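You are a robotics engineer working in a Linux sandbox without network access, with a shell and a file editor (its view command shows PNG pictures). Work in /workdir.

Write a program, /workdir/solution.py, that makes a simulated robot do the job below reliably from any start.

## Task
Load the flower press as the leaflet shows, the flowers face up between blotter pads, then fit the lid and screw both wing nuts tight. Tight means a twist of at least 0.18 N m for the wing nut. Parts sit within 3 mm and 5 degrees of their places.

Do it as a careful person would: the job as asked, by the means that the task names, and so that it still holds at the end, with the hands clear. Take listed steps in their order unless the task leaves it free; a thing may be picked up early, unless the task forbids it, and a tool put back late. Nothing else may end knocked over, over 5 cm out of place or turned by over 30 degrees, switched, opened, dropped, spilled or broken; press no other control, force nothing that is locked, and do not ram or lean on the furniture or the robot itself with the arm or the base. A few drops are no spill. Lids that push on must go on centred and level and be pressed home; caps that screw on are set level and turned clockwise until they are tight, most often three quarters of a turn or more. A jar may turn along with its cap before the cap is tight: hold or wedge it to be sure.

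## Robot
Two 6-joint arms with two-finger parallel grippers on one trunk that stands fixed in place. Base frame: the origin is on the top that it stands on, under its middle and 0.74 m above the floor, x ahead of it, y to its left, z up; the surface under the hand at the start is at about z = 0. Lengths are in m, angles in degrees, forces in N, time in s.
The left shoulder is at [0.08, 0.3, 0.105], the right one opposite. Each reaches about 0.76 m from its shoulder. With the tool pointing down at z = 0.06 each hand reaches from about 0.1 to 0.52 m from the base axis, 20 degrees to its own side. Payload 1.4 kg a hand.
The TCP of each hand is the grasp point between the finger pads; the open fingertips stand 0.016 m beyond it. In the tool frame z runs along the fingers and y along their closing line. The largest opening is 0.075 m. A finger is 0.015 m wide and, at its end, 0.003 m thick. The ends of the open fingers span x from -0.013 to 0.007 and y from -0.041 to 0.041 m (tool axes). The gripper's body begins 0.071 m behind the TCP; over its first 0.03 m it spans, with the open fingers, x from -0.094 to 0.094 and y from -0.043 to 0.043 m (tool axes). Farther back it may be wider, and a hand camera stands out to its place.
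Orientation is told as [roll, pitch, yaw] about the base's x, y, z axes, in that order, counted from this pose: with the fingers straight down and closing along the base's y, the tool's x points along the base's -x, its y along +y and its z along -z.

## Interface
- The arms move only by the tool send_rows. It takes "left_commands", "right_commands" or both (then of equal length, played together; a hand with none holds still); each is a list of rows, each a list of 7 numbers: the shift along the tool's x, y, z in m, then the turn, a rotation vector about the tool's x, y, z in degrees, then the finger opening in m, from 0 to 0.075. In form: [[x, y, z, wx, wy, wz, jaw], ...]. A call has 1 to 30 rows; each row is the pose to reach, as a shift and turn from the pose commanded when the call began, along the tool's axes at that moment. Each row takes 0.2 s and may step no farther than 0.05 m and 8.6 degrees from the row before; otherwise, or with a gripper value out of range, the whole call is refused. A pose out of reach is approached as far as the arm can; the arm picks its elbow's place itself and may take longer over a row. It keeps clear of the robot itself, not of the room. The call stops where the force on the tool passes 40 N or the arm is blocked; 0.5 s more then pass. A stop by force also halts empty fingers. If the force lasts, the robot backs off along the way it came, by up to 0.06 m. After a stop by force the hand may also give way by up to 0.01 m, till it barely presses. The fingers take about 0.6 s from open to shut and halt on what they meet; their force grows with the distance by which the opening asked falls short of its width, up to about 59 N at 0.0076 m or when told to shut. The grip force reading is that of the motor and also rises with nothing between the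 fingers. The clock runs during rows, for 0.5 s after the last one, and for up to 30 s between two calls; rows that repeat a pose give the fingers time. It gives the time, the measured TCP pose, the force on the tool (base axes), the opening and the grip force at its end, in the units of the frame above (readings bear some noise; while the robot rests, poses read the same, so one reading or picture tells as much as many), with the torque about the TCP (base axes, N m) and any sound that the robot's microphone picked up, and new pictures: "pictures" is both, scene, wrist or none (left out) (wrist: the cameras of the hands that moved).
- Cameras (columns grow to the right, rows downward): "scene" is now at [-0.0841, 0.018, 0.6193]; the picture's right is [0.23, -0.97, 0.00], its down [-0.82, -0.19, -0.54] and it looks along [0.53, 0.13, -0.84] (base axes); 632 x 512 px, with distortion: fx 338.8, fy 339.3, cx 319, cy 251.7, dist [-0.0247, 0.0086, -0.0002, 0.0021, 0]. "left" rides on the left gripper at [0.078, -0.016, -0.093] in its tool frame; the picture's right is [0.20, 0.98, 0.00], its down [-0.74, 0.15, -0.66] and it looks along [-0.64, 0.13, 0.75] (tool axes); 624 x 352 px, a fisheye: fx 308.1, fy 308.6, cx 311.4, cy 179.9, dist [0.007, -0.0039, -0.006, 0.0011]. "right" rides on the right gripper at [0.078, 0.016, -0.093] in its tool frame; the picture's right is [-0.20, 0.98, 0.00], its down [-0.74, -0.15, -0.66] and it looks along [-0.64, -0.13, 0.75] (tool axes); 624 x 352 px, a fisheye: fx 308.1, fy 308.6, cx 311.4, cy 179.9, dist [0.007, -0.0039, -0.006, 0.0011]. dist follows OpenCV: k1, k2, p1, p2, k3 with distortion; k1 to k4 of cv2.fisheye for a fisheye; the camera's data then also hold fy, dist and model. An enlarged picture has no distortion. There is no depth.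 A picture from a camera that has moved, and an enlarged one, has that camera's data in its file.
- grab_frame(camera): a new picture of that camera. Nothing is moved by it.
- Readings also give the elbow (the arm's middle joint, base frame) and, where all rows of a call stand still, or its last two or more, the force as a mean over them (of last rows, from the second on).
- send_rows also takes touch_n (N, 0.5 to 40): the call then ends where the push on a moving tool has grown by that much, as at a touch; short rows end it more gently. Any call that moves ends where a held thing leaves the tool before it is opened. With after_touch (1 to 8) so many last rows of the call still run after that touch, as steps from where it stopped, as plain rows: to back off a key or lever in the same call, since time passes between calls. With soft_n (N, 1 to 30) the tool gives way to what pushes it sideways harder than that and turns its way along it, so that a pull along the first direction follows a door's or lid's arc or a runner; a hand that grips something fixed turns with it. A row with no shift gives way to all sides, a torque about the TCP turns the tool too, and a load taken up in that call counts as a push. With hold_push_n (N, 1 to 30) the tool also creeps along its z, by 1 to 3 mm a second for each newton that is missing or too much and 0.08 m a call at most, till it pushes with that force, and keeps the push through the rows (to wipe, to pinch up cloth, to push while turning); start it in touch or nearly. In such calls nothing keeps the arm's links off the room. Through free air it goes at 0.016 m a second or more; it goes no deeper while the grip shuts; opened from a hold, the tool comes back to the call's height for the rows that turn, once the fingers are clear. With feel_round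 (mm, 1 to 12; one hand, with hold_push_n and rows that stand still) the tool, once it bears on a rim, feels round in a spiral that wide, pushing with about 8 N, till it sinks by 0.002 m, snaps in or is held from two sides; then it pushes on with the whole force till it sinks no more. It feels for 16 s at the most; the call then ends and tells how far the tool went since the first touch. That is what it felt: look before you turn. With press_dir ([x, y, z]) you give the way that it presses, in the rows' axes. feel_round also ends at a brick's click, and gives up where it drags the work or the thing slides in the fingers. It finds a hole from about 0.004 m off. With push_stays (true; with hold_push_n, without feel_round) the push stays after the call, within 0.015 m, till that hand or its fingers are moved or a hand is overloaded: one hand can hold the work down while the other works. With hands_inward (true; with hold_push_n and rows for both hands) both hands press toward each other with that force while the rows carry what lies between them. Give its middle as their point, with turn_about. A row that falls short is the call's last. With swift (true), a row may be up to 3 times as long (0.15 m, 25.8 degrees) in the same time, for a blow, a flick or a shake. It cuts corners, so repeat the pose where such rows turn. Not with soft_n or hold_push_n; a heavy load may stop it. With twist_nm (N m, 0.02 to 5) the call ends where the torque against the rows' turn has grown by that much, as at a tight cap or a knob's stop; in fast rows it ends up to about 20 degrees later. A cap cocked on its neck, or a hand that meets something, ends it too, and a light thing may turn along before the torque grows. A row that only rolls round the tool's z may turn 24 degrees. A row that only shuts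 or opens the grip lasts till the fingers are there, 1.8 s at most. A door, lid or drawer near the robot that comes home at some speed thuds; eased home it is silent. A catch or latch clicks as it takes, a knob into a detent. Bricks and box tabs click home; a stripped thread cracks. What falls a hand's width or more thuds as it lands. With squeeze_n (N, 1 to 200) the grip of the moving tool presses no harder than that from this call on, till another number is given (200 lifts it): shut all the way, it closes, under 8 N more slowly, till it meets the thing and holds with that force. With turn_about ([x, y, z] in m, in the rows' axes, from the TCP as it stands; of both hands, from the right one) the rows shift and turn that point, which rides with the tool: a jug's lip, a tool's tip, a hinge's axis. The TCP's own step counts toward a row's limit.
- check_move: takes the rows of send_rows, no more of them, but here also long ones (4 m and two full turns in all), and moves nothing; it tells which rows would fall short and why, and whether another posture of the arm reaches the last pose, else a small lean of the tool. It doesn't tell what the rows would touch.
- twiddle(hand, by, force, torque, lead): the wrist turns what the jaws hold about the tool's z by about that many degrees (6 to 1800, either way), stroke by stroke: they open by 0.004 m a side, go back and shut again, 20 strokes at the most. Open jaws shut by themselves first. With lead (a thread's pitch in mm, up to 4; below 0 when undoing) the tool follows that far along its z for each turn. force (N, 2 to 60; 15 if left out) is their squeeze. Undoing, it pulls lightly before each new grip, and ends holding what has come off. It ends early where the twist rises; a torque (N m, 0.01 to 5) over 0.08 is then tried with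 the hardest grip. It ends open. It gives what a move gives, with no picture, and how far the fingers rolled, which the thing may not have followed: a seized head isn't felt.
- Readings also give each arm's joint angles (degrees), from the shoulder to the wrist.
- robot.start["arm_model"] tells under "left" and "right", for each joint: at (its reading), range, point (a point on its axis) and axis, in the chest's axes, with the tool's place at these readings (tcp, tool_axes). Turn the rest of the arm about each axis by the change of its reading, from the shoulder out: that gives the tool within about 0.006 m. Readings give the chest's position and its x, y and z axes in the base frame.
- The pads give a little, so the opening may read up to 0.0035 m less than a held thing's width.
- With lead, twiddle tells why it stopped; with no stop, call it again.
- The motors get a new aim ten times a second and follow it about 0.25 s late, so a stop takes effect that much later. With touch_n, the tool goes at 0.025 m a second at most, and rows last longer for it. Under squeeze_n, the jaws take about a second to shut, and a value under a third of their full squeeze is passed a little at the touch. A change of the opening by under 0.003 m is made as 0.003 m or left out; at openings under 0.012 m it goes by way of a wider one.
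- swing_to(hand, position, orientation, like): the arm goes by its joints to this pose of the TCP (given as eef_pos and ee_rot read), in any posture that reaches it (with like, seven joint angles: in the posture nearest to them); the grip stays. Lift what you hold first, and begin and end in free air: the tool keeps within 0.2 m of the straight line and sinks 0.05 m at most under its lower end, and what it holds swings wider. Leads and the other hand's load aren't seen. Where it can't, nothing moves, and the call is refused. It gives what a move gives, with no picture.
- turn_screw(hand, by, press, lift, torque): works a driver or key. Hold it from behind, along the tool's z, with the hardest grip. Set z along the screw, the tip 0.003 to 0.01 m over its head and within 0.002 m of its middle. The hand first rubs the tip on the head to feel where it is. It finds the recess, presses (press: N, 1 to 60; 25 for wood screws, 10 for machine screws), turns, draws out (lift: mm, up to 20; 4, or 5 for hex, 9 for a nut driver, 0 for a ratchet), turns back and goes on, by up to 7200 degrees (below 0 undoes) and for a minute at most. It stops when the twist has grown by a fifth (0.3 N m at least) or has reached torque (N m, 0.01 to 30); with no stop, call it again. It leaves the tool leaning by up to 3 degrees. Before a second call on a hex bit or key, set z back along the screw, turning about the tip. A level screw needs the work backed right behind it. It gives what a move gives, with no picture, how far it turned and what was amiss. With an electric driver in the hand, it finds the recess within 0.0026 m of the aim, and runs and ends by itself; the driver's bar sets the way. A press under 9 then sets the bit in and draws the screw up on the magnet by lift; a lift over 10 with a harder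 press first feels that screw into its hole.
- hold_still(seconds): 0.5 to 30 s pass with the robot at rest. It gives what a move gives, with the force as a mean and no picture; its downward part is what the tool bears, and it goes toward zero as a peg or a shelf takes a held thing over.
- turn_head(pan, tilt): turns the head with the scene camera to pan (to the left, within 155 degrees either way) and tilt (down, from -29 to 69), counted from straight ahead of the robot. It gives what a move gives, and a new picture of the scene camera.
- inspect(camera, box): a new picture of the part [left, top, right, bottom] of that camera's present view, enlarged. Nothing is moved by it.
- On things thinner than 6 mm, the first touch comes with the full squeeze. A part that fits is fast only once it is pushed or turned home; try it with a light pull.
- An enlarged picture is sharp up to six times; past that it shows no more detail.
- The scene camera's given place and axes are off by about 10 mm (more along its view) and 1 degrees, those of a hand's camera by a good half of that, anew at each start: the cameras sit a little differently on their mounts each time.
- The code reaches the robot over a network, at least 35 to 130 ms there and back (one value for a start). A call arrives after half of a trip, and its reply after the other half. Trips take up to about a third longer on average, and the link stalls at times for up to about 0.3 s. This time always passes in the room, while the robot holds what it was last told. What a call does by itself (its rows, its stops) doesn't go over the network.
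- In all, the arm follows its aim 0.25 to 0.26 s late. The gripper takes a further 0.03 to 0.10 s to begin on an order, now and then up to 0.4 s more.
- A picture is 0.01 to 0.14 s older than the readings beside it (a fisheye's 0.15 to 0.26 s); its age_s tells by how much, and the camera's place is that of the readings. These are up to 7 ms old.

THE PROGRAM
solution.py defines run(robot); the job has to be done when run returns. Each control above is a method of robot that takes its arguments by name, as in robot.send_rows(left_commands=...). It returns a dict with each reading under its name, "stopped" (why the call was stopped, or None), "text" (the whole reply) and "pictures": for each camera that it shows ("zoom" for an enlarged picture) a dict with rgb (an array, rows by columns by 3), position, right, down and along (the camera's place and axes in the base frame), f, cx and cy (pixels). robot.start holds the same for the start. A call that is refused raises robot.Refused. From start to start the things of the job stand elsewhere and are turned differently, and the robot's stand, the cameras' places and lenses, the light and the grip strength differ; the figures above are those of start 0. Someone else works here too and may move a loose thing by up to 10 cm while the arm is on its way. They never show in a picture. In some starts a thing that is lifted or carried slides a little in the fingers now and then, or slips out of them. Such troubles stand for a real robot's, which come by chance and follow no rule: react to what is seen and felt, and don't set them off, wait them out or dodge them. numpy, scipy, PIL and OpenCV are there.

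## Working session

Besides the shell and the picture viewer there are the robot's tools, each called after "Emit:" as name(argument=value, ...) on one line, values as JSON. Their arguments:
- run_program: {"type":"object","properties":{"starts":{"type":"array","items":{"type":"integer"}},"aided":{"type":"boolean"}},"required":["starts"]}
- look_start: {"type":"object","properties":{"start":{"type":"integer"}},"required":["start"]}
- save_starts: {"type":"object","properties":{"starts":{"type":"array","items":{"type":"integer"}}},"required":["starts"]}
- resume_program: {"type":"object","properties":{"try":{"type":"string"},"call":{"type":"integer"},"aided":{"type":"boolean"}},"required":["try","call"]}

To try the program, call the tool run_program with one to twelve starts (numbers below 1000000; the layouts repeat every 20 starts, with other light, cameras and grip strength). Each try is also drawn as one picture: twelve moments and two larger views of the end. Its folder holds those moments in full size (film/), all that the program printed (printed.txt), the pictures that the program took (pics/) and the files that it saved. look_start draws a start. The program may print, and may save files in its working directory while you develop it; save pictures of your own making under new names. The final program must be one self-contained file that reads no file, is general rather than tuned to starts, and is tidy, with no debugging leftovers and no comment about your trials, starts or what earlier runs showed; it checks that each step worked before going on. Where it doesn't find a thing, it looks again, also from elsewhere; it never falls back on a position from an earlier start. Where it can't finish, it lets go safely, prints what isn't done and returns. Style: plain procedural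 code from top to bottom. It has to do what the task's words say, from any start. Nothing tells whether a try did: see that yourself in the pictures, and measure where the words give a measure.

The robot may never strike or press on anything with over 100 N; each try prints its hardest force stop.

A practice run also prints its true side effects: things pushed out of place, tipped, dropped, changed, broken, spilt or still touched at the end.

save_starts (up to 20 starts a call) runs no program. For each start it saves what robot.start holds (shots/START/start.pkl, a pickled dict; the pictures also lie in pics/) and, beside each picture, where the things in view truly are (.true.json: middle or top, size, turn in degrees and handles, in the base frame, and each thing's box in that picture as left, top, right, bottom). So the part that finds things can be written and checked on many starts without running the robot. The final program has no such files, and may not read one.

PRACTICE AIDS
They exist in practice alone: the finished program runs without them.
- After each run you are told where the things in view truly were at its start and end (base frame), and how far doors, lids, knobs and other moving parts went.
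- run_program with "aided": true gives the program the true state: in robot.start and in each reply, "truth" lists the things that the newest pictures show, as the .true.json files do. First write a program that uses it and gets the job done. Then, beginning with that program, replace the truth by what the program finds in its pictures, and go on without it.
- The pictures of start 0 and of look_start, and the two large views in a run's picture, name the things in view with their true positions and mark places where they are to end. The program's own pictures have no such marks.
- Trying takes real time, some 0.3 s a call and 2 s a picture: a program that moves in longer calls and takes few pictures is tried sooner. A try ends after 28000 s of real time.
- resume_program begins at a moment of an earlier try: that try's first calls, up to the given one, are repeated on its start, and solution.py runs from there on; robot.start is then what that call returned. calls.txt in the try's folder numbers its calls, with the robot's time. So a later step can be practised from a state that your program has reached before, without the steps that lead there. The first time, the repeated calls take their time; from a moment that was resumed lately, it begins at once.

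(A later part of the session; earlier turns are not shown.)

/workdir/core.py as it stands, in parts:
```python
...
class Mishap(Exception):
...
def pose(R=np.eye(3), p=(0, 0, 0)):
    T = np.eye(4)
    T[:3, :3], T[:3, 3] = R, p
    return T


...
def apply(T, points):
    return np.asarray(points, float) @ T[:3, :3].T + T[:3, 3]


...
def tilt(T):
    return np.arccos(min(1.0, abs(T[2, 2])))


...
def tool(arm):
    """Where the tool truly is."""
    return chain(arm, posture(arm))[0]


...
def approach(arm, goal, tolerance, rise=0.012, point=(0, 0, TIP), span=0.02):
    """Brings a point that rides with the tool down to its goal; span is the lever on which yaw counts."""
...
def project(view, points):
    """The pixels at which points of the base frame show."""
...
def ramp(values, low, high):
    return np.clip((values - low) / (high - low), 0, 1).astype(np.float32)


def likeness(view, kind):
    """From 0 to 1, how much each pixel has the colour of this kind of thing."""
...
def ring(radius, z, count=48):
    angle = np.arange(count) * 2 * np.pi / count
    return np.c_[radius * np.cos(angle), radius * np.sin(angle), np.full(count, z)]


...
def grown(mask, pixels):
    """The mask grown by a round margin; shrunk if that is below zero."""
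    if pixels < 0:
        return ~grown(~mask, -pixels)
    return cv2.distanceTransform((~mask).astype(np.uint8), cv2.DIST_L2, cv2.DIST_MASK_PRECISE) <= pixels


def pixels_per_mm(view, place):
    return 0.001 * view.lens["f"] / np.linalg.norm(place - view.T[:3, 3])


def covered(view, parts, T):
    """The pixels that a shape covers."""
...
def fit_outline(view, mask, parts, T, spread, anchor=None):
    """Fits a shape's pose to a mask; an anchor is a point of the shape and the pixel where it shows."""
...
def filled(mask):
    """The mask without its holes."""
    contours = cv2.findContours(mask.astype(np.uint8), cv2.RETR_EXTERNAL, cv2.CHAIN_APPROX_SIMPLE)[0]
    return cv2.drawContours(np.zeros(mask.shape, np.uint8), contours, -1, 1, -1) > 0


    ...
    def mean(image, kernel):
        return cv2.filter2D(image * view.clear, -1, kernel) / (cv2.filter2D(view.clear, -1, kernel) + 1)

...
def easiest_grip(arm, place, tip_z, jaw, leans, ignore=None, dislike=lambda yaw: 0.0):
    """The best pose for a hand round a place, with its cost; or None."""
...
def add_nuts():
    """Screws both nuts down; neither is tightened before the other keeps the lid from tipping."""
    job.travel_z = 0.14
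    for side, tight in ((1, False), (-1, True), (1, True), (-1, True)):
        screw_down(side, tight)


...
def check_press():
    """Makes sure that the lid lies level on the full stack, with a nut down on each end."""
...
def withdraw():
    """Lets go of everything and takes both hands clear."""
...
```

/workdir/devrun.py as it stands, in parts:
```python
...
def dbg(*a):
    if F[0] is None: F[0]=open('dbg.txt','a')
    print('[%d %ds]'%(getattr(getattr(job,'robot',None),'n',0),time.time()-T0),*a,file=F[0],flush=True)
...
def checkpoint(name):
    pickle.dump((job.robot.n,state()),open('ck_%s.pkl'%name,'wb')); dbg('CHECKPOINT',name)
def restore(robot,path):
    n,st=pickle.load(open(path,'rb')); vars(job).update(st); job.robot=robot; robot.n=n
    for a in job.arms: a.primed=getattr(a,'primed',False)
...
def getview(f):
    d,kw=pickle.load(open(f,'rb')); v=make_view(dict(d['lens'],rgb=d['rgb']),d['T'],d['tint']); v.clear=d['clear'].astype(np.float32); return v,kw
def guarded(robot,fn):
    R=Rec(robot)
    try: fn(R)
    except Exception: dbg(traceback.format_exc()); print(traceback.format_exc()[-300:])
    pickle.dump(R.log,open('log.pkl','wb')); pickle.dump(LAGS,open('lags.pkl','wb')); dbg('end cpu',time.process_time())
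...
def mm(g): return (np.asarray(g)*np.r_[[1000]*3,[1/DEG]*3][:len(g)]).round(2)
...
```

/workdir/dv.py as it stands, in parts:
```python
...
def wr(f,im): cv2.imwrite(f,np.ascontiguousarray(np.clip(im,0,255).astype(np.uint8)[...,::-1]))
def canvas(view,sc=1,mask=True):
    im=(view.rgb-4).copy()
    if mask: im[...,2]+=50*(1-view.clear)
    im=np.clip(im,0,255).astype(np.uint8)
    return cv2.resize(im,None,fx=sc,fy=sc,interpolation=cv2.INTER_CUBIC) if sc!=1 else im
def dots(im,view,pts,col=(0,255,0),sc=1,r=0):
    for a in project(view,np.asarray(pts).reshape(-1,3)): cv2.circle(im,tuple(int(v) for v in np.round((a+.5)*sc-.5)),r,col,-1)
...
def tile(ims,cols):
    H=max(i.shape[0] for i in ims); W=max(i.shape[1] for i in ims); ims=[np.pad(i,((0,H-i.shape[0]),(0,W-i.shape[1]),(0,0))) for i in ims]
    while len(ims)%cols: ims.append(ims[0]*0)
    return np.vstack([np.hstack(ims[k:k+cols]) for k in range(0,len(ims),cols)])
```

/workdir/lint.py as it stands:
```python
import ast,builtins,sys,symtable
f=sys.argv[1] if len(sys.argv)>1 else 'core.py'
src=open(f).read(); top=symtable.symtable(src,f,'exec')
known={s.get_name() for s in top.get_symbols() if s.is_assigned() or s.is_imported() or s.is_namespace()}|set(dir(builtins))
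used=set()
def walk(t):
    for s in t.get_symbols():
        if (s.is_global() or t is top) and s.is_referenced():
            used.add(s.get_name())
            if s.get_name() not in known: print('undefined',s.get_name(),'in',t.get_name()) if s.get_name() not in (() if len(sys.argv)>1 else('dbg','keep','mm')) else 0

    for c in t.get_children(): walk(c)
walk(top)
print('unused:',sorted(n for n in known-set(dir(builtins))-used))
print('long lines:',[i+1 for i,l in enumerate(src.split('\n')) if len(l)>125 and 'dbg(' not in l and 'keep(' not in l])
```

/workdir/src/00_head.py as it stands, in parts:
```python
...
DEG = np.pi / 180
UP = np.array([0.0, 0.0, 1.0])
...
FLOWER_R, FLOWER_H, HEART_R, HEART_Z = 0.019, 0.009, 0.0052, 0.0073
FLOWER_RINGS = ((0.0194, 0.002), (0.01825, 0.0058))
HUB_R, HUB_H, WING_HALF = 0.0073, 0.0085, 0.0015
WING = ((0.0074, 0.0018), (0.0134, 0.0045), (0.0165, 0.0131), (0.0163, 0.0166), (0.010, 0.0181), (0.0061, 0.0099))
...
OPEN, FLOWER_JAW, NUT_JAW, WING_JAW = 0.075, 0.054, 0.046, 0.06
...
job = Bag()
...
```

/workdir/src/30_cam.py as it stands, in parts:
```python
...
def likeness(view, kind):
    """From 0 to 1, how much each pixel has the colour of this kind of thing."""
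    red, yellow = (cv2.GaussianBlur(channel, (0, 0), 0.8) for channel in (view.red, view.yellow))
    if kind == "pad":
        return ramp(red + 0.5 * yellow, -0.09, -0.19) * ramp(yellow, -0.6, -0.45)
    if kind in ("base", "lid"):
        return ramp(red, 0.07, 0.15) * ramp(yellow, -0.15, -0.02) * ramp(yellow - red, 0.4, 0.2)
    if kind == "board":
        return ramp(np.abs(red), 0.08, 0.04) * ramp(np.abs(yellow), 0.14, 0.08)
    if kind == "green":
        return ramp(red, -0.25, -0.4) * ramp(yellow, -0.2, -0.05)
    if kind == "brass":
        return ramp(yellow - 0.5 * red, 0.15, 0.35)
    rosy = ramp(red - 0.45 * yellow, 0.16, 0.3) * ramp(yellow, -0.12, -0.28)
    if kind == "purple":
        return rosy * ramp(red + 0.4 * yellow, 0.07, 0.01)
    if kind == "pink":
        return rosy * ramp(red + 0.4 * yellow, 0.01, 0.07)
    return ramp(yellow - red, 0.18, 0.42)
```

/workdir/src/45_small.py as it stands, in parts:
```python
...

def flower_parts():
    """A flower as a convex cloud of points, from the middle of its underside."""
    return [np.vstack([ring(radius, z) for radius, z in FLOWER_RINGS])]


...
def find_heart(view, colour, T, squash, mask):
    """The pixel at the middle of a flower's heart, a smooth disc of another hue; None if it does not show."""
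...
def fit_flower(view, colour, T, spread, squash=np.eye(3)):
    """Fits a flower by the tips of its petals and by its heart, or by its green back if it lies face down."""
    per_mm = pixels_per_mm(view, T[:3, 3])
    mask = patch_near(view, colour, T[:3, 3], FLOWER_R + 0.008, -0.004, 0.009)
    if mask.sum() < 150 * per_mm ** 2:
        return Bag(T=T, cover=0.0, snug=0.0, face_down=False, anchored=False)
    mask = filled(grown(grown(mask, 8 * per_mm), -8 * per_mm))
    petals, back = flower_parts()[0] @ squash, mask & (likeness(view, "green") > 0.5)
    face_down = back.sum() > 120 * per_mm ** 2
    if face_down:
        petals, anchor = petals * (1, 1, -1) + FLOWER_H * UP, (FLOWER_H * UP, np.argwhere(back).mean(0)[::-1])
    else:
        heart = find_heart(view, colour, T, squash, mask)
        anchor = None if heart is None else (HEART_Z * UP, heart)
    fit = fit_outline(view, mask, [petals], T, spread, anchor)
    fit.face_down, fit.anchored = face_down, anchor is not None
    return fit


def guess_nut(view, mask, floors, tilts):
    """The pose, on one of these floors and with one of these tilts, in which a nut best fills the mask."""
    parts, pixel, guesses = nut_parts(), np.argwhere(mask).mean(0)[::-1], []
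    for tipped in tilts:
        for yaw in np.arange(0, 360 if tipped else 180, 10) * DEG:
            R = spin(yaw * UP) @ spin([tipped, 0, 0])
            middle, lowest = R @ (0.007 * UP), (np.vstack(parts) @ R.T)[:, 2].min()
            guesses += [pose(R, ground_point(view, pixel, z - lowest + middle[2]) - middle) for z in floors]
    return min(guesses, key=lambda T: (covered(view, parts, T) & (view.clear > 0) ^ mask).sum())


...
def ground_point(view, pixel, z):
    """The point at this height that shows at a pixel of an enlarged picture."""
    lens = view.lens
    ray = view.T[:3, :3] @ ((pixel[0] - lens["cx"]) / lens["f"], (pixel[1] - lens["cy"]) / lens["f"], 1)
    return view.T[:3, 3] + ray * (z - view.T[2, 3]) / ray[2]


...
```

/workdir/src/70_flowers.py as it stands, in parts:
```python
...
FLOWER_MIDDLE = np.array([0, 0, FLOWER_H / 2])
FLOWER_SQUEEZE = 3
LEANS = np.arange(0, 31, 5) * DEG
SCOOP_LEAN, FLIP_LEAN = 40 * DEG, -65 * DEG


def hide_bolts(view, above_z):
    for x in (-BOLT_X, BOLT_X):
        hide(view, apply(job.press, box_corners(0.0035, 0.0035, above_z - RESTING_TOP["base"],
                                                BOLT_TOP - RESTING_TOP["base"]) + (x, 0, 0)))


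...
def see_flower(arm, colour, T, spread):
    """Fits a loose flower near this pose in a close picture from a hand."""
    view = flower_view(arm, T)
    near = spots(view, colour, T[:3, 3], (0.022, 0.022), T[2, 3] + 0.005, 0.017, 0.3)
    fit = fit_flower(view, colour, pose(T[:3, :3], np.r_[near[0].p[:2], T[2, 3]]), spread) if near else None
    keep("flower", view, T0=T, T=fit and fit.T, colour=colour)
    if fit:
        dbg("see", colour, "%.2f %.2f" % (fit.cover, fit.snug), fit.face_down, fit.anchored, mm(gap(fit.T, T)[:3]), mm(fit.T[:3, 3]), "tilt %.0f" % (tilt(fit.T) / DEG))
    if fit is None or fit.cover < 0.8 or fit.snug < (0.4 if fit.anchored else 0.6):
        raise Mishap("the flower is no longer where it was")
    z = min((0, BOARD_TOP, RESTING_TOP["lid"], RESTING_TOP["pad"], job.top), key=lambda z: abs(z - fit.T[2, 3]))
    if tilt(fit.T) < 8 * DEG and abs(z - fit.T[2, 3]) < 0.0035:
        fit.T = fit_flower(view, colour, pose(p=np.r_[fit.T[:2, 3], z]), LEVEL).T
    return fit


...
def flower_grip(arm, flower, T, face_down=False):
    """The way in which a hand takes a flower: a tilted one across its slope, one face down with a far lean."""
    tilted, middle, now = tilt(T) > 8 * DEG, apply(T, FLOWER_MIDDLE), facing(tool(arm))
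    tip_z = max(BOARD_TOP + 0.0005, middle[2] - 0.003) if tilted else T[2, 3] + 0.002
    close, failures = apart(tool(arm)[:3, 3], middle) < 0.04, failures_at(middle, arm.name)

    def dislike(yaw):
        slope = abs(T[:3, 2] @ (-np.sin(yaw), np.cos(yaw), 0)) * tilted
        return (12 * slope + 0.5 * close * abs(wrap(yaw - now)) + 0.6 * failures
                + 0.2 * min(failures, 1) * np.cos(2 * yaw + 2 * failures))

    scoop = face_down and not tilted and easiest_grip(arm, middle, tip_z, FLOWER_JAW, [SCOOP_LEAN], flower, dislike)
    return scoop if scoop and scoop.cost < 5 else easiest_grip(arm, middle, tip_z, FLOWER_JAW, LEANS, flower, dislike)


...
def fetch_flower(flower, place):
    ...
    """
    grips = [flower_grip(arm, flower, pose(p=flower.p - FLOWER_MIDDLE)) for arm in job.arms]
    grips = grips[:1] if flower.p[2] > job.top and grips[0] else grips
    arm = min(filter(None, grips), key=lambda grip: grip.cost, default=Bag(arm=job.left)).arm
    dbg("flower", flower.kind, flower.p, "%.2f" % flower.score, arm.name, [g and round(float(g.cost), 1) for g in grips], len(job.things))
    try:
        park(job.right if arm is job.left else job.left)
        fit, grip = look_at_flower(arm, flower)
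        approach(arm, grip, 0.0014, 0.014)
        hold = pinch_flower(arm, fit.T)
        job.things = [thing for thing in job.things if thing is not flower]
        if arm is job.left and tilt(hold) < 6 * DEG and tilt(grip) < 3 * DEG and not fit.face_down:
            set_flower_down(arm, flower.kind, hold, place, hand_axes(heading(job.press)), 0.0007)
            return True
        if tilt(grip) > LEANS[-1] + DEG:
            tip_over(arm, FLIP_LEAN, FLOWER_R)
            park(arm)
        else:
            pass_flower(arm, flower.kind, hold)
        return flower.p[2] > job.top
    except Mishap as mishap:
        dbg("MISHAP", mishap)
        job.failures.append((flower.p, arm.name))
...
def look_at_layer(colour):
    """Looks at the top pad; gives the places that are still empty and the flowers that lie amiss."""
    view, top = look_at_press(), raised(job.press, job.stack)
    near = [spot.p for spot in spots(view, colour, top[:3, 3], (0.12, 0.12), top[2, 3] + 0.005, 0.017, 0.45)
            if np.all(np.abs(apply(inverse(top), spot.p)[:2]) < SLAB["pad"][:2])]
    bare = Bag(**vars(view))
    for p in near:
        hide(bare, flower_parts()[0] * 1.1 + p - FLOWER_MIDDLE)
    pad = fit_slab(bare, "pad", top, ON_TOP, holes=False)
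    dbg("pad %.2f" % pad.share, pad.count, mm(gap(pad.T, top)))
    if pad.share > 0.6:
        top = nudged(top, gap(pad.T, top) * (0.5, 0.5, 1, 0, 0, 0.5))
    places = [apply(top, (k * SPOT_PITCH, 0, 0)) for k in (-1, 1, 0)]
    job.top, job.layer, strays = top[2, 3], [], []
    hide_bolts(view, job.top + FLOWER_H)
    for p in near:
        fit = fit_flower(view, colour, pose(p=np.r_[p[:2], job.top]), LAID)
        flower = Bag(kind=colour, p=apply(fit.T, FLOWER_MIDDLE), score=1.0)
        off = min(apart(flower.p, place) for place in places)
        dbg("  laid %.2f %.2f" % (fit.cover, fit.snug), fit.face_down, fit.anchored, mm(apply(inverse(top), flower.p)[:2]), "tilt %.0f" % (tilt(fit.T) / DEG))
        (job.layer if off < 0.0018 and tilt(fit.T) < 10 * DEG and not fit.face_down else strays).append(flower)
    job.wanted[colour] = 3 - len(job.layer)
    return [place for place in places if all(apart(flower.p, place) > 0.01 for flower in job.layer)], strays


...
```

View /workdir/tmp/a.png

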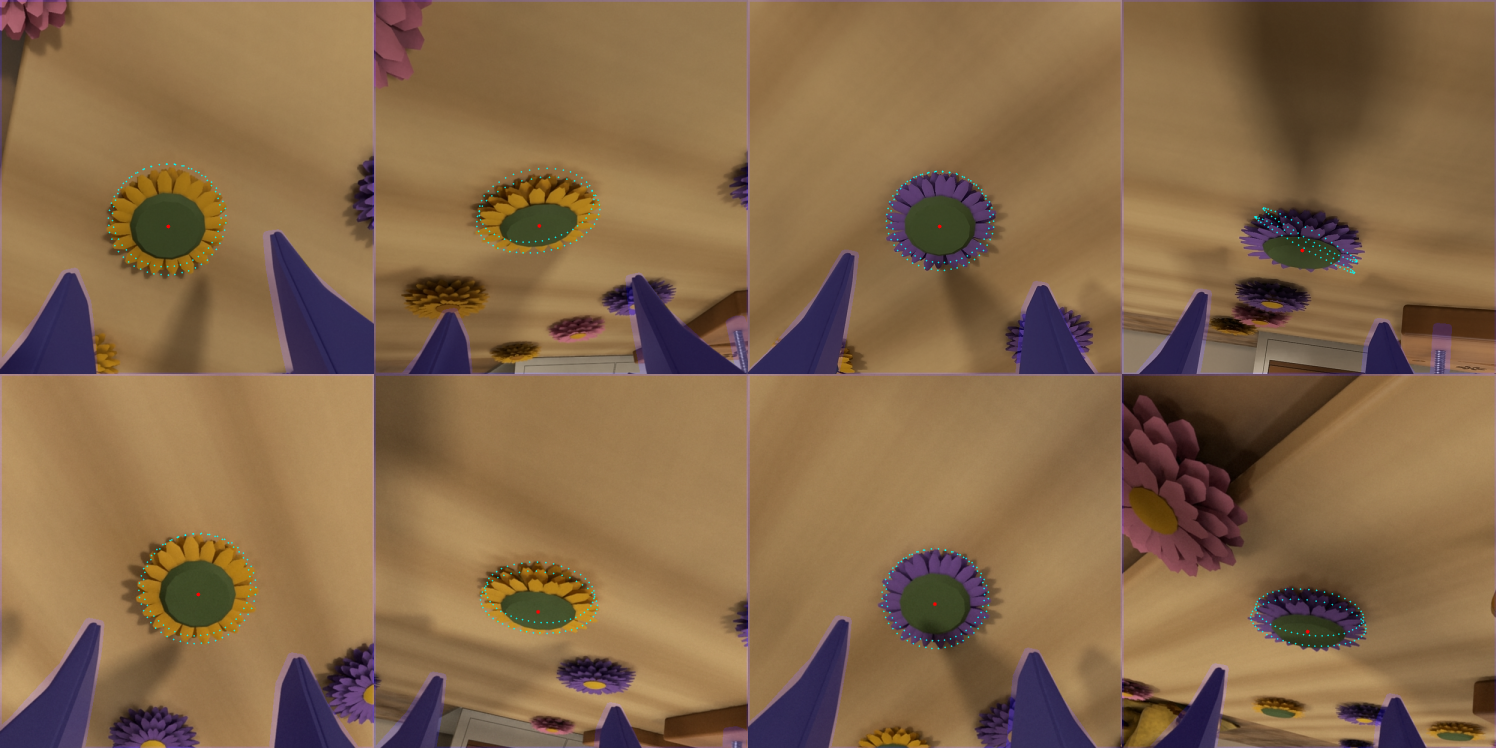

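```bash
cd /workdir && cat > tmp/fd.py <<'EOF'
import sys; sys.path.insert(0,"/workdir")
from devrun import *
fs=['024_start6/views/0059_007','024_start6/views/0061_008','024_start6/views/0110_021','024_start6/views/0112_022','024_start11/views/0063_007','024_start11/views/0065_008','024_start11/views/0107_018','024_start11/views/0118_021','024_start11/views/0120_022','024_start0/views/0076_007']
import glob
ims=[]
for f in fs:
    g=glob.glob('runs/'+f[:-4]+'*_flower.pkl')[0]
    v,kw=getview(g); im=canvas(v); T=kw['T0']; T=pose(p=np.r_[T[:2,3],0.008])
    region=covered(v,[np.vstack([ring(0.03,-0.004),ring(0.03,0.012)])],T)
    back=(likeness(v,'green')>0.5)&region&(v.clear>0); per=pixels_per_mm(v,T[:3,3]); back=filled(grown(grown(back,-per),per))
    out=[]
    for r1,r2,h in ((0.0112,0.0128,0.002),(0.0118,0.013,0.0015),(0.0125,0.0125,0.001)):
        disc=np.vstack([ring(r1,FLOWER_H),ring(r2,FLOWER_H-h)])
        fit=fit_outline(v,back,[disc],T,LYING,(FLOWER_H*UP,np.argwhere(back).mean(0)[::-1])); fit=fit_outline(v,back,[disc],fit.T,LYING)
        out.append('%s t%.0f c%.2f s%.2f'%(mm(fit.T[:3,3]).round(1),tilt(fit.T)/DEG,fit.cover,fit.snug))
    print(f[4:],int(back.sum()/per**2),*out)
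    im[back^grown(back,-1)]=(255,0,0); dots(im,v,apply(fit.T,disc),(0,255,255),1,0)
    c=project(v,T[:3,3]+(0,0,.005)).astype(int); ims.append(cv2.resize(im[max(0,c[1]-130):c[1]+130,max(0,c[0]-130):c[0]+130],None,fx=1.2,fy=1.2))
wr('tmp/a.png',tile(ims,5))
EOF
python3 tmp/fd.py
```

```text
start6/views/0059_007 433 [ 329.4 -123.2   -4.4] t4 c0.98 s1.00 [ 330.4 -122.8   -7.1] t4 c0.98 s1.00 [ 327.8 -123.9   -3.2] t6 c0.98 s1.00
start6/views/0061_008 267 [ 331.2 -121.6    2.8] t3 c0.98 s1.00 [ 333.  -120.6    1.3] t2 c0.98 s1.00 [ 330.  -122.3    2.6] t2 c0.97 s1.00
start6/views/0110_021 405 [310.8 -34.8  -2.8] t1 c0.98 s1.00 [311.7 -35.7  -5.4] t1 c0.98 s1.00 [309.4 -33.4  -1.9] t2 c0.98 s1.00
start6/views/0112_022 185 [314.7 -30.    3.1] t2 c0.97 s1.00 [316.7 -29.9   2. ] t1 c0.97 s1.00 [313.7 -30.    2.7] t0 c0.96 s1.00
start11/views/0063_007 422 [ 283.6 -120.1   -6.1] t1 c0.97 s1.00 [ 284.  -119.3   -8.3] t1 c0.97 s0.98 [ 282.9 -121.3   -5.5] t1 c0.98 s1.00
start11/views/0065_008 236 [ 288.8 -123.6    2.5] t2 c0.98 s1.00 [ 290.7 -122.7    1.2] t1 c0.97 s1.00 [ 287.7 -124.1    2.2] t1 c0.96 s1.00
start11/views/0107_018 401 [261.1 -49.3  -2.2] t2 c0.96 s0.94 [261.7 -50.   -4.5] t3 c0.96 s0.92 [259.8 -47.8  -1.3] t4 c0.96 s0.94
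start11/views/0118_021 396 [209.9  -2.5  -2.4] t3 c0.93 s0.83 [210.4  -3.3  -4.7] t4 c0.93 s0.80 [208.9  -1.3  -1.9] t5 c0.93 s0.82
start11/views/0120_022 164 [215.4  -8.    2. ] t7 c0.92 s0.92 [216.7  -9.4   0.9] t6 c0.91 s0.94 [215.4  -7.9   1.1] t5 c0.90 s0.90
start0/views/0076_007 348 [264.2 -34.1  -9.7] t20 c0.93 s0.86 [263.8 -33.   -8.5] t21 c0.90 s0.78 [265.8 -35.6 -14.6] t21 c0.96 s1.00
```

View /workdir/tmp/a.png

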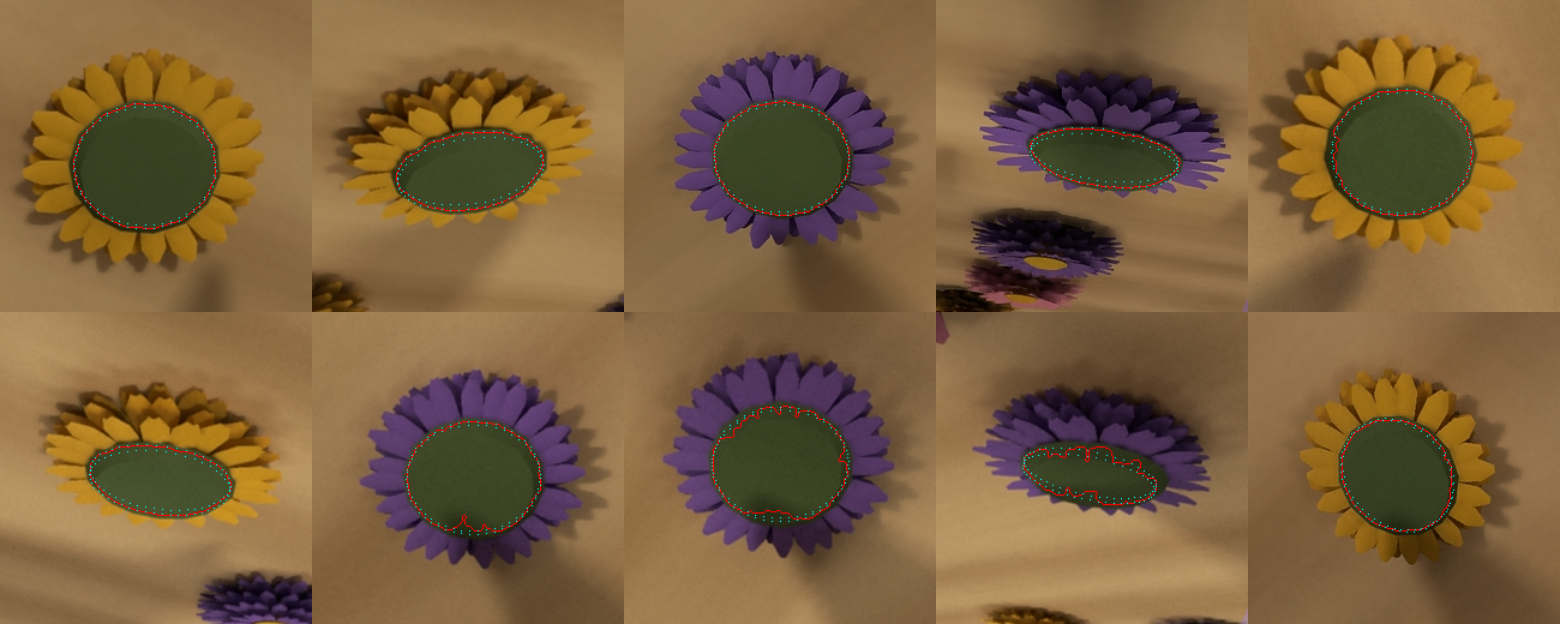

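```bash
cd /workdir && cat > tmp/fd.py <<'EOF'
import sys; sys.path.insert(0,"/workdir")
from devrun import *
fs=['024_start6/views/0059_007','024_start6/views/0061_008','024_start6/views/0110_021','024_start6/views/0112_022','024_start11/views/0063_007','024_start11/views/0065_008','024_start11/views/0107_018','024_start11/views/0118_021','024_start11/views/0120_022']
import glob
for f in fs:
    g=glob.glob('runs/'+f[:-4]+'*_flower.pkl')[0]
    v,kw=getview(g); T=kw['T0']; T=pose(p=np.r_[T[:2,3],0.008])
    region=covered(v,[np.vstack([ring(0.03,-0.004),ring(0.03,0.012)])],T)
    red,yellow=(cv2.GaussianBlur(c,(0,0),0.8) for c in (v.red,v.yellow))
    green=ramp(red,-0.19,-0.3)*ramp(yellow,-0.32,-0.18)
    back=(green>0.5)&region&(v.clear>0); per=pixels_per_mm(v,T[:3,3]); back=filled(grown(grown(back,-per),per))
    out=[]
    for r1,r2,h in ((0.0105,0.012,0.002),(0.0108,0.0118,0.0015)):
        disc=np.vstack([ring(r1,FLOWER_H),ring(r2,FLOWER_H-h)])
        fit=fit_outline(v,back,[disc],T,LYING,(FLOWER_H*UP,np.argwhere(back).mean(0)[::-1])); fit=fit_outline(v,back,[disc],fit.T,LYING)
        out.append('%s t%.0f c%.2f s%.2f'%(mm(fit.T[:3,3]).round(1),tilt(fit.T)/DEG,fit.cover,fit.snug))
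    inner=grown(back,-per)
    print(f[4:24],int(back.sum()/per**2),*out,np.percentile(red[inner],[2,50,98]).round(2),np.percentile(yellow[inner],[2,50,98]).round(2))
EOF
python3 tmp/fd.py; grep -n '"green"' src/*.py
```

```text
start6/views/0059_00 452 [ 323.8 -125.6    7.5] t4 c0.99 s1.00 [ 322.7 -126.1    9.2] t3 c0.99 s1.00 [-0.39 -0.37 -0.35] [0.11 0.16 0.2 ]
start6/views/0061_00 281 [ 322.8 -126.3    8.1] t3 c0.98 s1.00 [ 321.1 -127.2    8.8] t2 c0.98 s1.00 [-0.38 -0.37 -0.35] [0.1  0.14 0.19]
start6/views/0110_02 422 [305.7 -29.5   8.2] t0 c0.98 s1.00 [304.7 -28.5   9.8] t0 c0.98 s1.00 [-0.39 -0.38 -0.35] [0.08 0.15 0.19]
start6/views/0112_02 199 [305.4 -30.6   6.6] t1 c0.98 s1.00 [303.1 -30.7   7.1] t1 c0.97 s1.00 [-0.36 -0.35 -0.34] [0.08 0.11 0.17]
start11/views/0063_0 450 [ 280.3 -127.     7.3] t1 c0.99 s1.00 [ 279.7 -128.2    9. ] t1 c0.99 s1.00 [-0.38 -0.36 -0.34] [0.15 0.19 0.25]
start11/views/0065_0 250 [ 279.7 -127.7    7.4] t2 c0.98 s1.00 [ 277.8 -128.5    8.1] t1 c0.98 s1.00 [-0.39 -0.37 -0.35] [0.12 0.15 0.19]
start11/views/0107_0 436 [256.9 -44.    9.1] t0 c0.99 s1.00 [256.1 -43.   10.7] t0 c0.98 s1.00 [-0.38 -0.36 -0.34] [0.12 0.18 0.23]
start11/views/0118_0 451 [206.    3.3   9.5] t1 c0.98 s1.00 [205.3   4.3  11.1] t1 c0.99 s1.00 [-0.38 -0.36 -0.33] [0.12 0.19 0.24]
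start11/views/0120_0 217 [206.    3.1   7.7] t2 c0.98 s1.00 [204.7   4.6   8.2] t1 c0.97 s1.00 [-0.37 -0.35 -0.32] [0.11 0.15 0.21]
src/30_cam.py:127:    if kind == "green":
src/45_small.py:86:        mask |= (likeness(view, "green") > 0.5) & region & (view.clear > 0)
src/45_small.py:132:    petals, back = flower_parts()[0] @ squash, mask & (likeness(view, "green") > 0.5)
```

```bash
cd /workdir && python3 - <<'EOF'
import re
def sub(f,a,b):
    s=open(f).read(); assert s.count(a)==1,(f,a,s.count(a)); open(f,'w').write(s.replace(a,b))
sub('src/30_cam.py','ramp(red, -0.25, -0.4) * ramp(yellow, -0.2, -0.05)','ramp(red, -0.19, -0.3) * ramp(yellow, -0.2, -0.05)')
sub('src/00_head.py','FLOWER_RINGS = ((0.0194, 0.002), (0.01825, 0.0058))\n','FLOWER_RINGS, BACK_RINGS = ((0.0194, 0.002), (0.01825, 0.0058)), ((0.0105, 0.009), (0.012, 0.007))\n')
sub('src/45_small.py','''def flower_parts():
    """A flower as a convex cloud of points, from the middle of its underside."""
    return [np.vstack([ring(radius, z) for radius, z in FLOWER_RINGS])]
''','''def flower_cloud(rings=FLOWER_RINGS):
    """A flower's petals, or its upturned back, as a convex cloud of points from the middle of its underside."""
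    return np.vstack([ring(radius, z) for radius, z in rings])
''')
s=open('src/45_small.py').read()
a=s.index('    mask = filled(grown(grown(mask, 8 * per_mm), -8 * per_mm))'); b=s.index('def guess_nut')
s=s[:a]+'''    back = filled(grown(grown(mask & (likeness(view, "green") > 0.5), -per_mm), per_mm))
    if back.sum() > 100 * per_mm ** 2:
        middle = ground_point(view, np.argwhere(back).mean(0)[::-1], T[2, 3] + FLOWER_H) - FLOWER_H * UP
        fit = fit_outline(view, back, [flower_cloud(BACK_RINGS) @ squash], pose(T[:3, :3], middle), spread)
        return Bag(**vars(fit), face_down=True, anchored=False)
    mask = filled(grown(grown(mask, 8 * per_mm), -8 * per_mm))
    heart = find_heart(view, colour, T, squash, mask)
    fit = fit_outline(view, mask, [flower_cloud() @ squash], T, spread, None if heart is None else (HEART_Z * UP, heart))
    return Bag(**vars(fit), face_down=False, anchored=heart is not None)


'''+s[b:]
open('src/45_small.py','w').write(s)
f='src/70_flowers.py'
sub(f,'flower_parts()[0] * 1.1','flower_cloud() * 1.1')
sub(f,'FLOWER_SQUEEZE = 3','FLOWER_SQUEEZE = 2')
sub(f,'''    if tilt(fit.T) < 8 * DEG and abs(z - fit.T[2, 3]) < 0.0035:''','''    if tilt(fit.T) < 8 * DEG and abs(z - fit.T[2, 3]) < 0.0035 and not is_scooping(tool(arm)):''')
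sub(f,'''def hide_bolts(view''','''def is_scooping(T):
    return tilt(T) > (LEANS[-1] + SCOOP_LEAN) / 2


def hide_bolts(view''')
sub(f,'''    scoop = face_down and not tilted and easiest_grip(arm, middle, tip_z, FLOWER_JAW, [SCOOP_LEAN], flower, dislike)
    return scoop if scoop and scoop.cost < 5 else easiest_grip(arm, middle, tip_z, FLOWER_JAW, LEANS, flower, dislike)
''','''    if face_down and not tilted:
        scoop = easiest_grip(arm, middle, tip_z - 0.0007, FLOWER_JAW, [SCOOP_LEAN], flower, dislike)
        if scoop is not None and scoop.cost < 5:
            scoop.T = scoop.T @ pose(p=SCOOP_AHEAD)
            return scoop
    return easiest_grip(arm, middle, tip_z, FLOWER_JAW, LEANS, flower, dislike)
''')
sub(f,'SCOOP_LEAN, FLIP_LEAN = 40 * DEG, -65 * DEG','SCOOP_LEAN, FLIP_LEAN, SCOOP_AHEAD = 40 * DEG, -65 * DEG, (-0.0012, 0, 0.001)')
sub(f,'approach(arm, grip, 0.0014, 0.014)','approach(arm, grip, 0.0009 if is_scooping(grip) else 0.0014, 0.014)')
sub(f,'if tilt(grip) > LEANS[-1] + DEG:','if is_scooping(grip):')
EOF
grep -n "flower_parts" src/*.py; ./build.sh && python3 lint.py
cat > tmp/sol_nuts.py <<'EOF'
import sys; sys.path.insert(0,'/workdir')
from devrun import *
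def main(R):
    restore(R,'/workdir/runs/016_start0/ck_lid.pkl'); job.nuts_on={}
    _sd=core.screw_down
    def sd(side,tight):
        dbg('SCREW',side,tight); _sd(side,tight); checkpoint('nut_%d_%d_%d'%(side,tight,R.n))
    core.screw_down=sd
    try: add_nuts(); check_press()
    except (Trouble,Mishap) as e: dbg('TROUBLE',e)
    withdraw()
def run(robot): guarded(robot,main)
EOF
cp tmp/sol_nuts.py solution.py
(nohup bash -c 'for i in $(seq 1 30); do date; uptime; ps -eo pcpu,rss,args --sort=-pcpu | head -4 | cut -c1-120; sleep 60; done' > tmp/top.log 2>&1 &)
```

```text
unused: ['run']
long lines: [1242]
```

Emit:
resume_program(try="016_start0", call=377)

```text
start 0: the program ran to its end; ended at 2059 s after 450 calls; force stops 0; side effects: none; picture: runs/028_start0/film.png
truly, at the start (base frame, m): press base middle [0.327, 0.12, 0.052], turned -90.0 degrees; blotter pad middle [0.191, 0.36, 0.019], turned -90.0 degrees; yellow chrysanthemum head middle [0.218, -0.026, 0.013], turned 138.0 degrees; yellow chrysanthemum head middle [0.493, -0.238, 0.008], turned -89.0 degrees; yellow chrysanthemum head middle [0.149, 0.006, 0.011], turned -134.0 degrees; blotter pad middle [0.275, 0.36, 0.019], turned -90.0 degrees; purple aster head middle [0.377, -0.24, 0.009], turned 158.0 degrees; purple aster head middle [0.335, -0.025, 0.013], turned -74.0 degrees; purple aster head middle [0.478, -0.151, 0.013], turned -167.0 degrees; blotter pad middle [0.359, 0.36, 0.019], turned -90.0 degrees; pink daisy head middle [0.385, -0.174, 0.013], turned -83.0 degrees; pink daisy head middle [0.322, -0.117, 0.013], turned 149.0 degrees; pink daisy head middle [0.418, -0.074, 0.013], turned 89.0 degrees; blotter pad middle [0.443, 0.36, 0.019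], turned -90.0 degrees; press lid middle [0.439, 0.12, 0.014], turned -90.0 degrees; wing nut middle [0.219, 0.153, 0.017], turned -133.0 degrees
truly, at the end (base frame, m): press base middle [0.364, 0.112, 0.052], turned -120.0 degrees; blotter pad middle [0.364, 0.112, 0.071], turned 60.0 degrees; blotter pad middle [0.363, 0.112, 0.056], turned -121.0 degrees; purple aster head middle [0.327, 0.102, 0.049], turned -158.0 degrees; blotter pad middle [0.363, 0.112, 0.042], turned -121.0 degrees; pink daisy head middle [0.342, 0.067, 0.064], turned 54.0 degrees; blotter pad middle [0.364, 0.111, 0.027], turned -121.0 degrees; press lid middle [0.363, 0.113, 0.08], turned -120.0 degrees; wing nut middle [0.322, 0.041, 0.096], turned -169.0 degrees; wing nut middle [0.406, 0.184, 0.094], turned 171.0 degrees; yellow t-shirt middle [0.279, -0.373, 0.032], its own corners (two of the hem, then the upper outer ends) [[0.275, -0.294, 0.001], [0.283, -0.366, 0.001], [0.181, -0.422, 0.001], [0.356, -0.318, 0.001]], the middle of its top edge [0.257, -0.457, 0.005], 20% lying open; press board middle [0.317, 0.12, 0.008], turned -90.0 degrees
```

```bash
cd /workdir; head -12 tmp/top.log; grep -vE "glide|miss|\] nut " runs/028_start0/dbg.txt | cut -c1-170 | head -90
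```

```text
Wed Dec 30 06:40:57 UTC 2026
 06:40:57 up  8:33,  0 users,  load average: 0.08, 0.06, 0.01
%CPU   RSS COMMAND
 0.3 13704 /process_api --firecracker-init --addr 0.0.0.0:2024 --max-ws-buffer-size 32768 --block-local-connections --lo
 0.2     0 [kdamond.0]
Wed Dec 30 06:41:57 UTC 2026
 06:41:57 up  8:34,  0 users,  load average: 0.03, 0.05, 0.01
%CPU   RSS COMMAND
 0.3 13720 /process_api --firecracker-init --addr 0.0.0.0:2024 --max-ws-buffer-size 32768 --block-local-connections --lo
[377 2639s] SCREW 1 False
[379 2642s] press 1.00 59 [-0.62 -0.25  0.4  -0.1   0.01 -0.05]
[384 2650s] grip left cost 0.2 lean 12
[386 2653s] width 0.0137
[388 2660s] bolt 1.00 29 [-0.5  -0.05  0.  ]
[395 2675s] sunk [-0.4   0.9  -4.41] aim [ 0. -0.  0.] [4.3, -2.7, 4.3]
[396 2676s]    seen 0.98 [-0.39  1.1  -4.55]
[397 2699s] turned True 170 z 91.4 0.0137 [0.1, 0.5, -0.4] [0.09, 0.03, 0.02] [328.31  37.61  94.32]
[404 2712s] width 0.0137
[405 2737s] turned True 181 z 91.0 0.0137 [-0.3, 0.6, -0.6] [-0.05, -0.09, 0.04] [326.    37.61  94.25]
[410 2747s] width 0.0137
[411 2768s] turned True 181 z 90.5 0.0137 [-1.8, 1.4, -0.2] [0.1, 0.09, 0.05] [324.65  38.64  94.81]
[416 2778s] width 0.0137
[417 2803s] turned True 179 z 90.0 0.0137 [-0.4, -0.6, -0.3] [-0.01, -0.09, 0.07] [324.73  37.17  93.26]
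[424 2816s] width 0.0137
[425 2840s] turned True 180 z 89.5 0.0137 [-0.6, -0.4, -0.3] [0.1, 0.12, 0.03] [324.92  37.81  92.27]
[432 2852s] width 0.0137
[433 2875s] turned True 180 z 89.0 0.0137 [-3.8, 2.7, -0.7] [0.1, -0.04, 0.06] [326.37  38.98  92.53]
[435 2880s] CHECKPOINT nut_1_0_435
[435 2880s] SCREW -1 True
[437 2883s] press 1.00 60 [-2.48  1.31  0.31 -0.07  0.02 -1.57]
[442 2890s] grip left cost 0.0 lean 12
[448 2897s] width 0.0137
[451 2908s] bolt 1.00 29 [ 0.21 -0.36  0.  ]
[459 2933s] sunk [ 0.59 -0.38 -3.02] aim [0. 0. 0.] [4.5, -1.8, 5.5]
[460 2934s]    seen 0.97 [ 0.38 -0.2  -3.06]
[461 2959s] turned True 180 z 92.9 0.0137 [-1.3, 0.1, -2.1] [0.09, 0.04, -0.03] [330.79 203.67  95.27]
[468 2970s] width 0.0137
[469 2994s] turned True 179 z 92.4 0.0137 [-1.3, -0.7, -0.8] [0.07, -0.05, 0.01] [330.54 204.53  95.5 ]
[476 3007s] width 0.0137
[478 3032s] turned True 180 z 91.9 0.0137 [0.5, -0.7, 0.3] [0.05, 0.01, 0.06] [329.73 204.05  96.29]
[483 3042s] width 0.0137
[484 3065s] turned True 180 z 91.4 0.0137 [0.7, -0.2, -1.2] [0.04, -0.01, 0.04] [328.88 204.53  95.54]
[489 3075s] width 0.0137
[490 3099s] turned True 180 z 90.9 0.0137 [0.7, 0.7, 0.5] [0.12, 0.07, 0.04] [328.02 204.34  94.16]
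[495 3108s] width 0.0137
[496 3129s] turned True 180 z 90.4 0.0137 [0.5, 0.6, 0.2] [0.07, -0.04, 0.08] [329.58 202.8   93.76]
[503 3142s] width 0.0137
[504 3164s] turned True 180 z 89.9 0.0137 [-1.0, 0.4, 0.9] [0.09, -0.05, 0.01] [328.78 204.95  93.09]
[509 3174s] width 0.0137
[510 3199s] turned True 180 z 89.4 0.0137 [-0.1, -0.2, -0.5] [0.04, 0.03, -0.01] [328.33 203.6   92.92]
[517 3211s] width 0.0137
[518 3232s] turned True 180 z 88.9 0.0137 [1.0, 0.4, 0.5] [0.08, 0.07, 0.04] [329.89 204.75  92.9 ]
[523 3243s] width 0.0137
[524 3266s] turned True 180 z 88.4 0.0137 [0.4, 0.5, -1.0] [0.08, 0.0, 0.09] [329.96 203.23  92.89]
[531 3278s] width 0.0137
[534 3309s] turned True 180 z 87.9 0.0137 [0.0, -1.3, 0.9] [0.07, 0.04, 0.02] [331.62 205.91  91.76]
[541 3321s] width 0.0137
[544 3346s] turned True 180 z 87.4 0.0137 [-4.0, 0.6, 0.5] [0.1, 0.07, 0.02] [330.83 204.44  89.9 ]
[551 3358s] width 0.0137
[554 3387s] turned True 180 z 86.9 0.0137 [-3.2, 1.5, 1.0] [0.07, -0.03, 0.06] [330.09 204.93  89.99]
[561 3400s] width 0.0137
[564 3434s] turned True 181 z 86.4 0.0137 [-1.9, -0.3, 0.3] [0.09, 0.01, 0.03] [330.48 204.01  89.81]
[571 3447s] width 0.0137
[574 3482s] turned True 180 z 85.9 0.0137 [-3.0, 0.1, 0.6] [0.1, 0.07, 0.04] [330.68 204.95  89.88]
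[579 3492s] width 0.0137
[582 3531s] turned True 180 z 85.4 0.0137 [-1.7, 0.6, 0.6] [0.04, -0.11, 0.01] [330.8  203.22  90.6 ]
[589 3547s] width 0.0137
[592 3590s] turned True 180 z 84.9 0.0137 [-2.1, 0.0, -0.1] [0.04, 0.02, 0.0] [329.76 203.96  89.83]
[597 3605s] width 0.0137
[599 3637s] !! call 599 send_rows stopped in row 17 (left hand): the torque grew by the amount asked; the commanded pose is now the measured one []
[599 3637s] turned False 180 z 84.4 0.0129 [0.1, 0.4, 2.4] [0.0, 0.02, -0.09] [328.63 204.26  89.95]
[606 3653s] width 0.0137
[608 3663s]    push 3.5 yaw 17.8 0.0137 [-1.1, -0.1, 11.2] [0.02, -0.05, 0.28] [329.92 204.48  89.08]
[609 3667s]    push 4.0 yaw 16.4 0.0137 [-2.5, 0.0, 9.0] [0.04, -0.03, 0.26] [330.05 204.8   88.96]
[610 3671s]    push 4.5 yaw 14.1 0.0137 [0.8, -1.4, 11.5] [-0.02, 0.04, 0.21] [330.11 204.79  88.95]
[611 3676s]    push 5.0 yaw 11.2 0.0137 [-0.2, -1.1, 11.5] [0.08, -0.03, 0.18] [330.19 204.71  88.84]
[612 3681s]    push 5.5 yaw 7.5 0.0133 [0.8, -1.3, 11.0] [0.03, -0.04, 0.11] [330.23 204.73  88.74]
[613 3686s]    push 5.5 yaw 3.3 0.0129 [2.4, -1.7, 11.9] [0.04, -0.01, 0.03] [330.42 204.65  88.53]
[614 3691s]    push 5.5 yaw -0.1 0.0129 [1.1, -1.3, 12.3] [0.08, 0.02, 0.13] [330.47 204.67  88.41]
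[615 3697s]    push 5.5 yaw -2.9 0.0129 [1.0, -0.8, 11.7] [0.09, -0.02, 0.27] [330.3  204.61  88.4 ]
[616 3703s]    push 5.5 yaw -4.4 0.0129 [-0.3, -1.4, 10.9] [-0.01, 0.0, 0.51] [330.1  204.6   88.39]
[619 3713s] CHECKPOINT nut_-1_1_619
[619 3713s] SCREW 1 True
[621 3717s] press 0.98 58 [-0.58 -0.38  0.32 -0.07  0.   -0.45]
[627 3731s] width 0.0137
[628 3738s] !! call 628 send_rows stopped in row 4 (left hand): the torque grew by the amount asked; the commanded pose is now the measured one []
[628 3738s] turned False 179 z 88.5 0.0137 [0.5, 1.3, -0.9] [-0.08, 0.0, -0.1] [322.89  39.52  93.22]
[633 3751s] width 0.0137
[635 3760s]    push 3.5 yaw 25.5 0.0137 [-0.2, -1.7, 11.9] [0.07, -0.04, 0.17] [324.14  40.49  92.14]
[636 3766s]    push 4.0 yaw 23.1 0.0137 [-0.2, -1.0, 13.3] [0.04, -0.05, 0.13] [324.51  40.81  92.13]
[637 3771s]    push 4.5 yaw 20.1 0.0137 [1.8, -1.7, 12.5] [0.02, -0.06, 0.1] [324.69  40.89  92.13]
[638 3776s]    push 5.0 yaw 16.8 0.0137 [1.1, -0.9, 12.9] [-0.01, -0.05, 0.09] [324.37  40.34  92.21]
[639 3781s]    push 5.5 yaw 12.7 0.0137 [2.6, -3.0, 15.6] [0.04, -0.05, 0.15] [324.26  40.06  92.2 ]
[640 3786s]    push 5.5 yaw 8.8 0.0137 [3.4, -3.9, 14.3] [0.05, -0.03, 0.12] [324.12  39.96  92.19]
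[641 3791s]    push 5.5 yaw 4.7 0.0137 [3.5, -2.8, 14.0] [0.12, -0.04, 0.13] [324.08  39.64  91.98]
[642 3796s]    push 5.5 yaw 0.9 0.0137 [4.1, -3.9, 15.0] [0.11, -0.03, 0.11] [324.13  39.45  91.97]
[643 3801s]    push 5.5 yaw -3.0 0.0137 [4.4, -3.5, 14.9] [0.1, -0.01, 0.13] [324.06  39.34  91.96]
[644 3806s]    push 5.5 yaw -6.9 0.0137 [3.5, -3.4, 14.9] [0.15, 0.0, 0.11] [323.97  39.22  91.94]
[645 3811s]    push 5.5 yaw -10.8 0.0137 [2.2, -3.4, 15.3] [0.14, -0.06, 0.13] [323.98  39.08  91.94]
```

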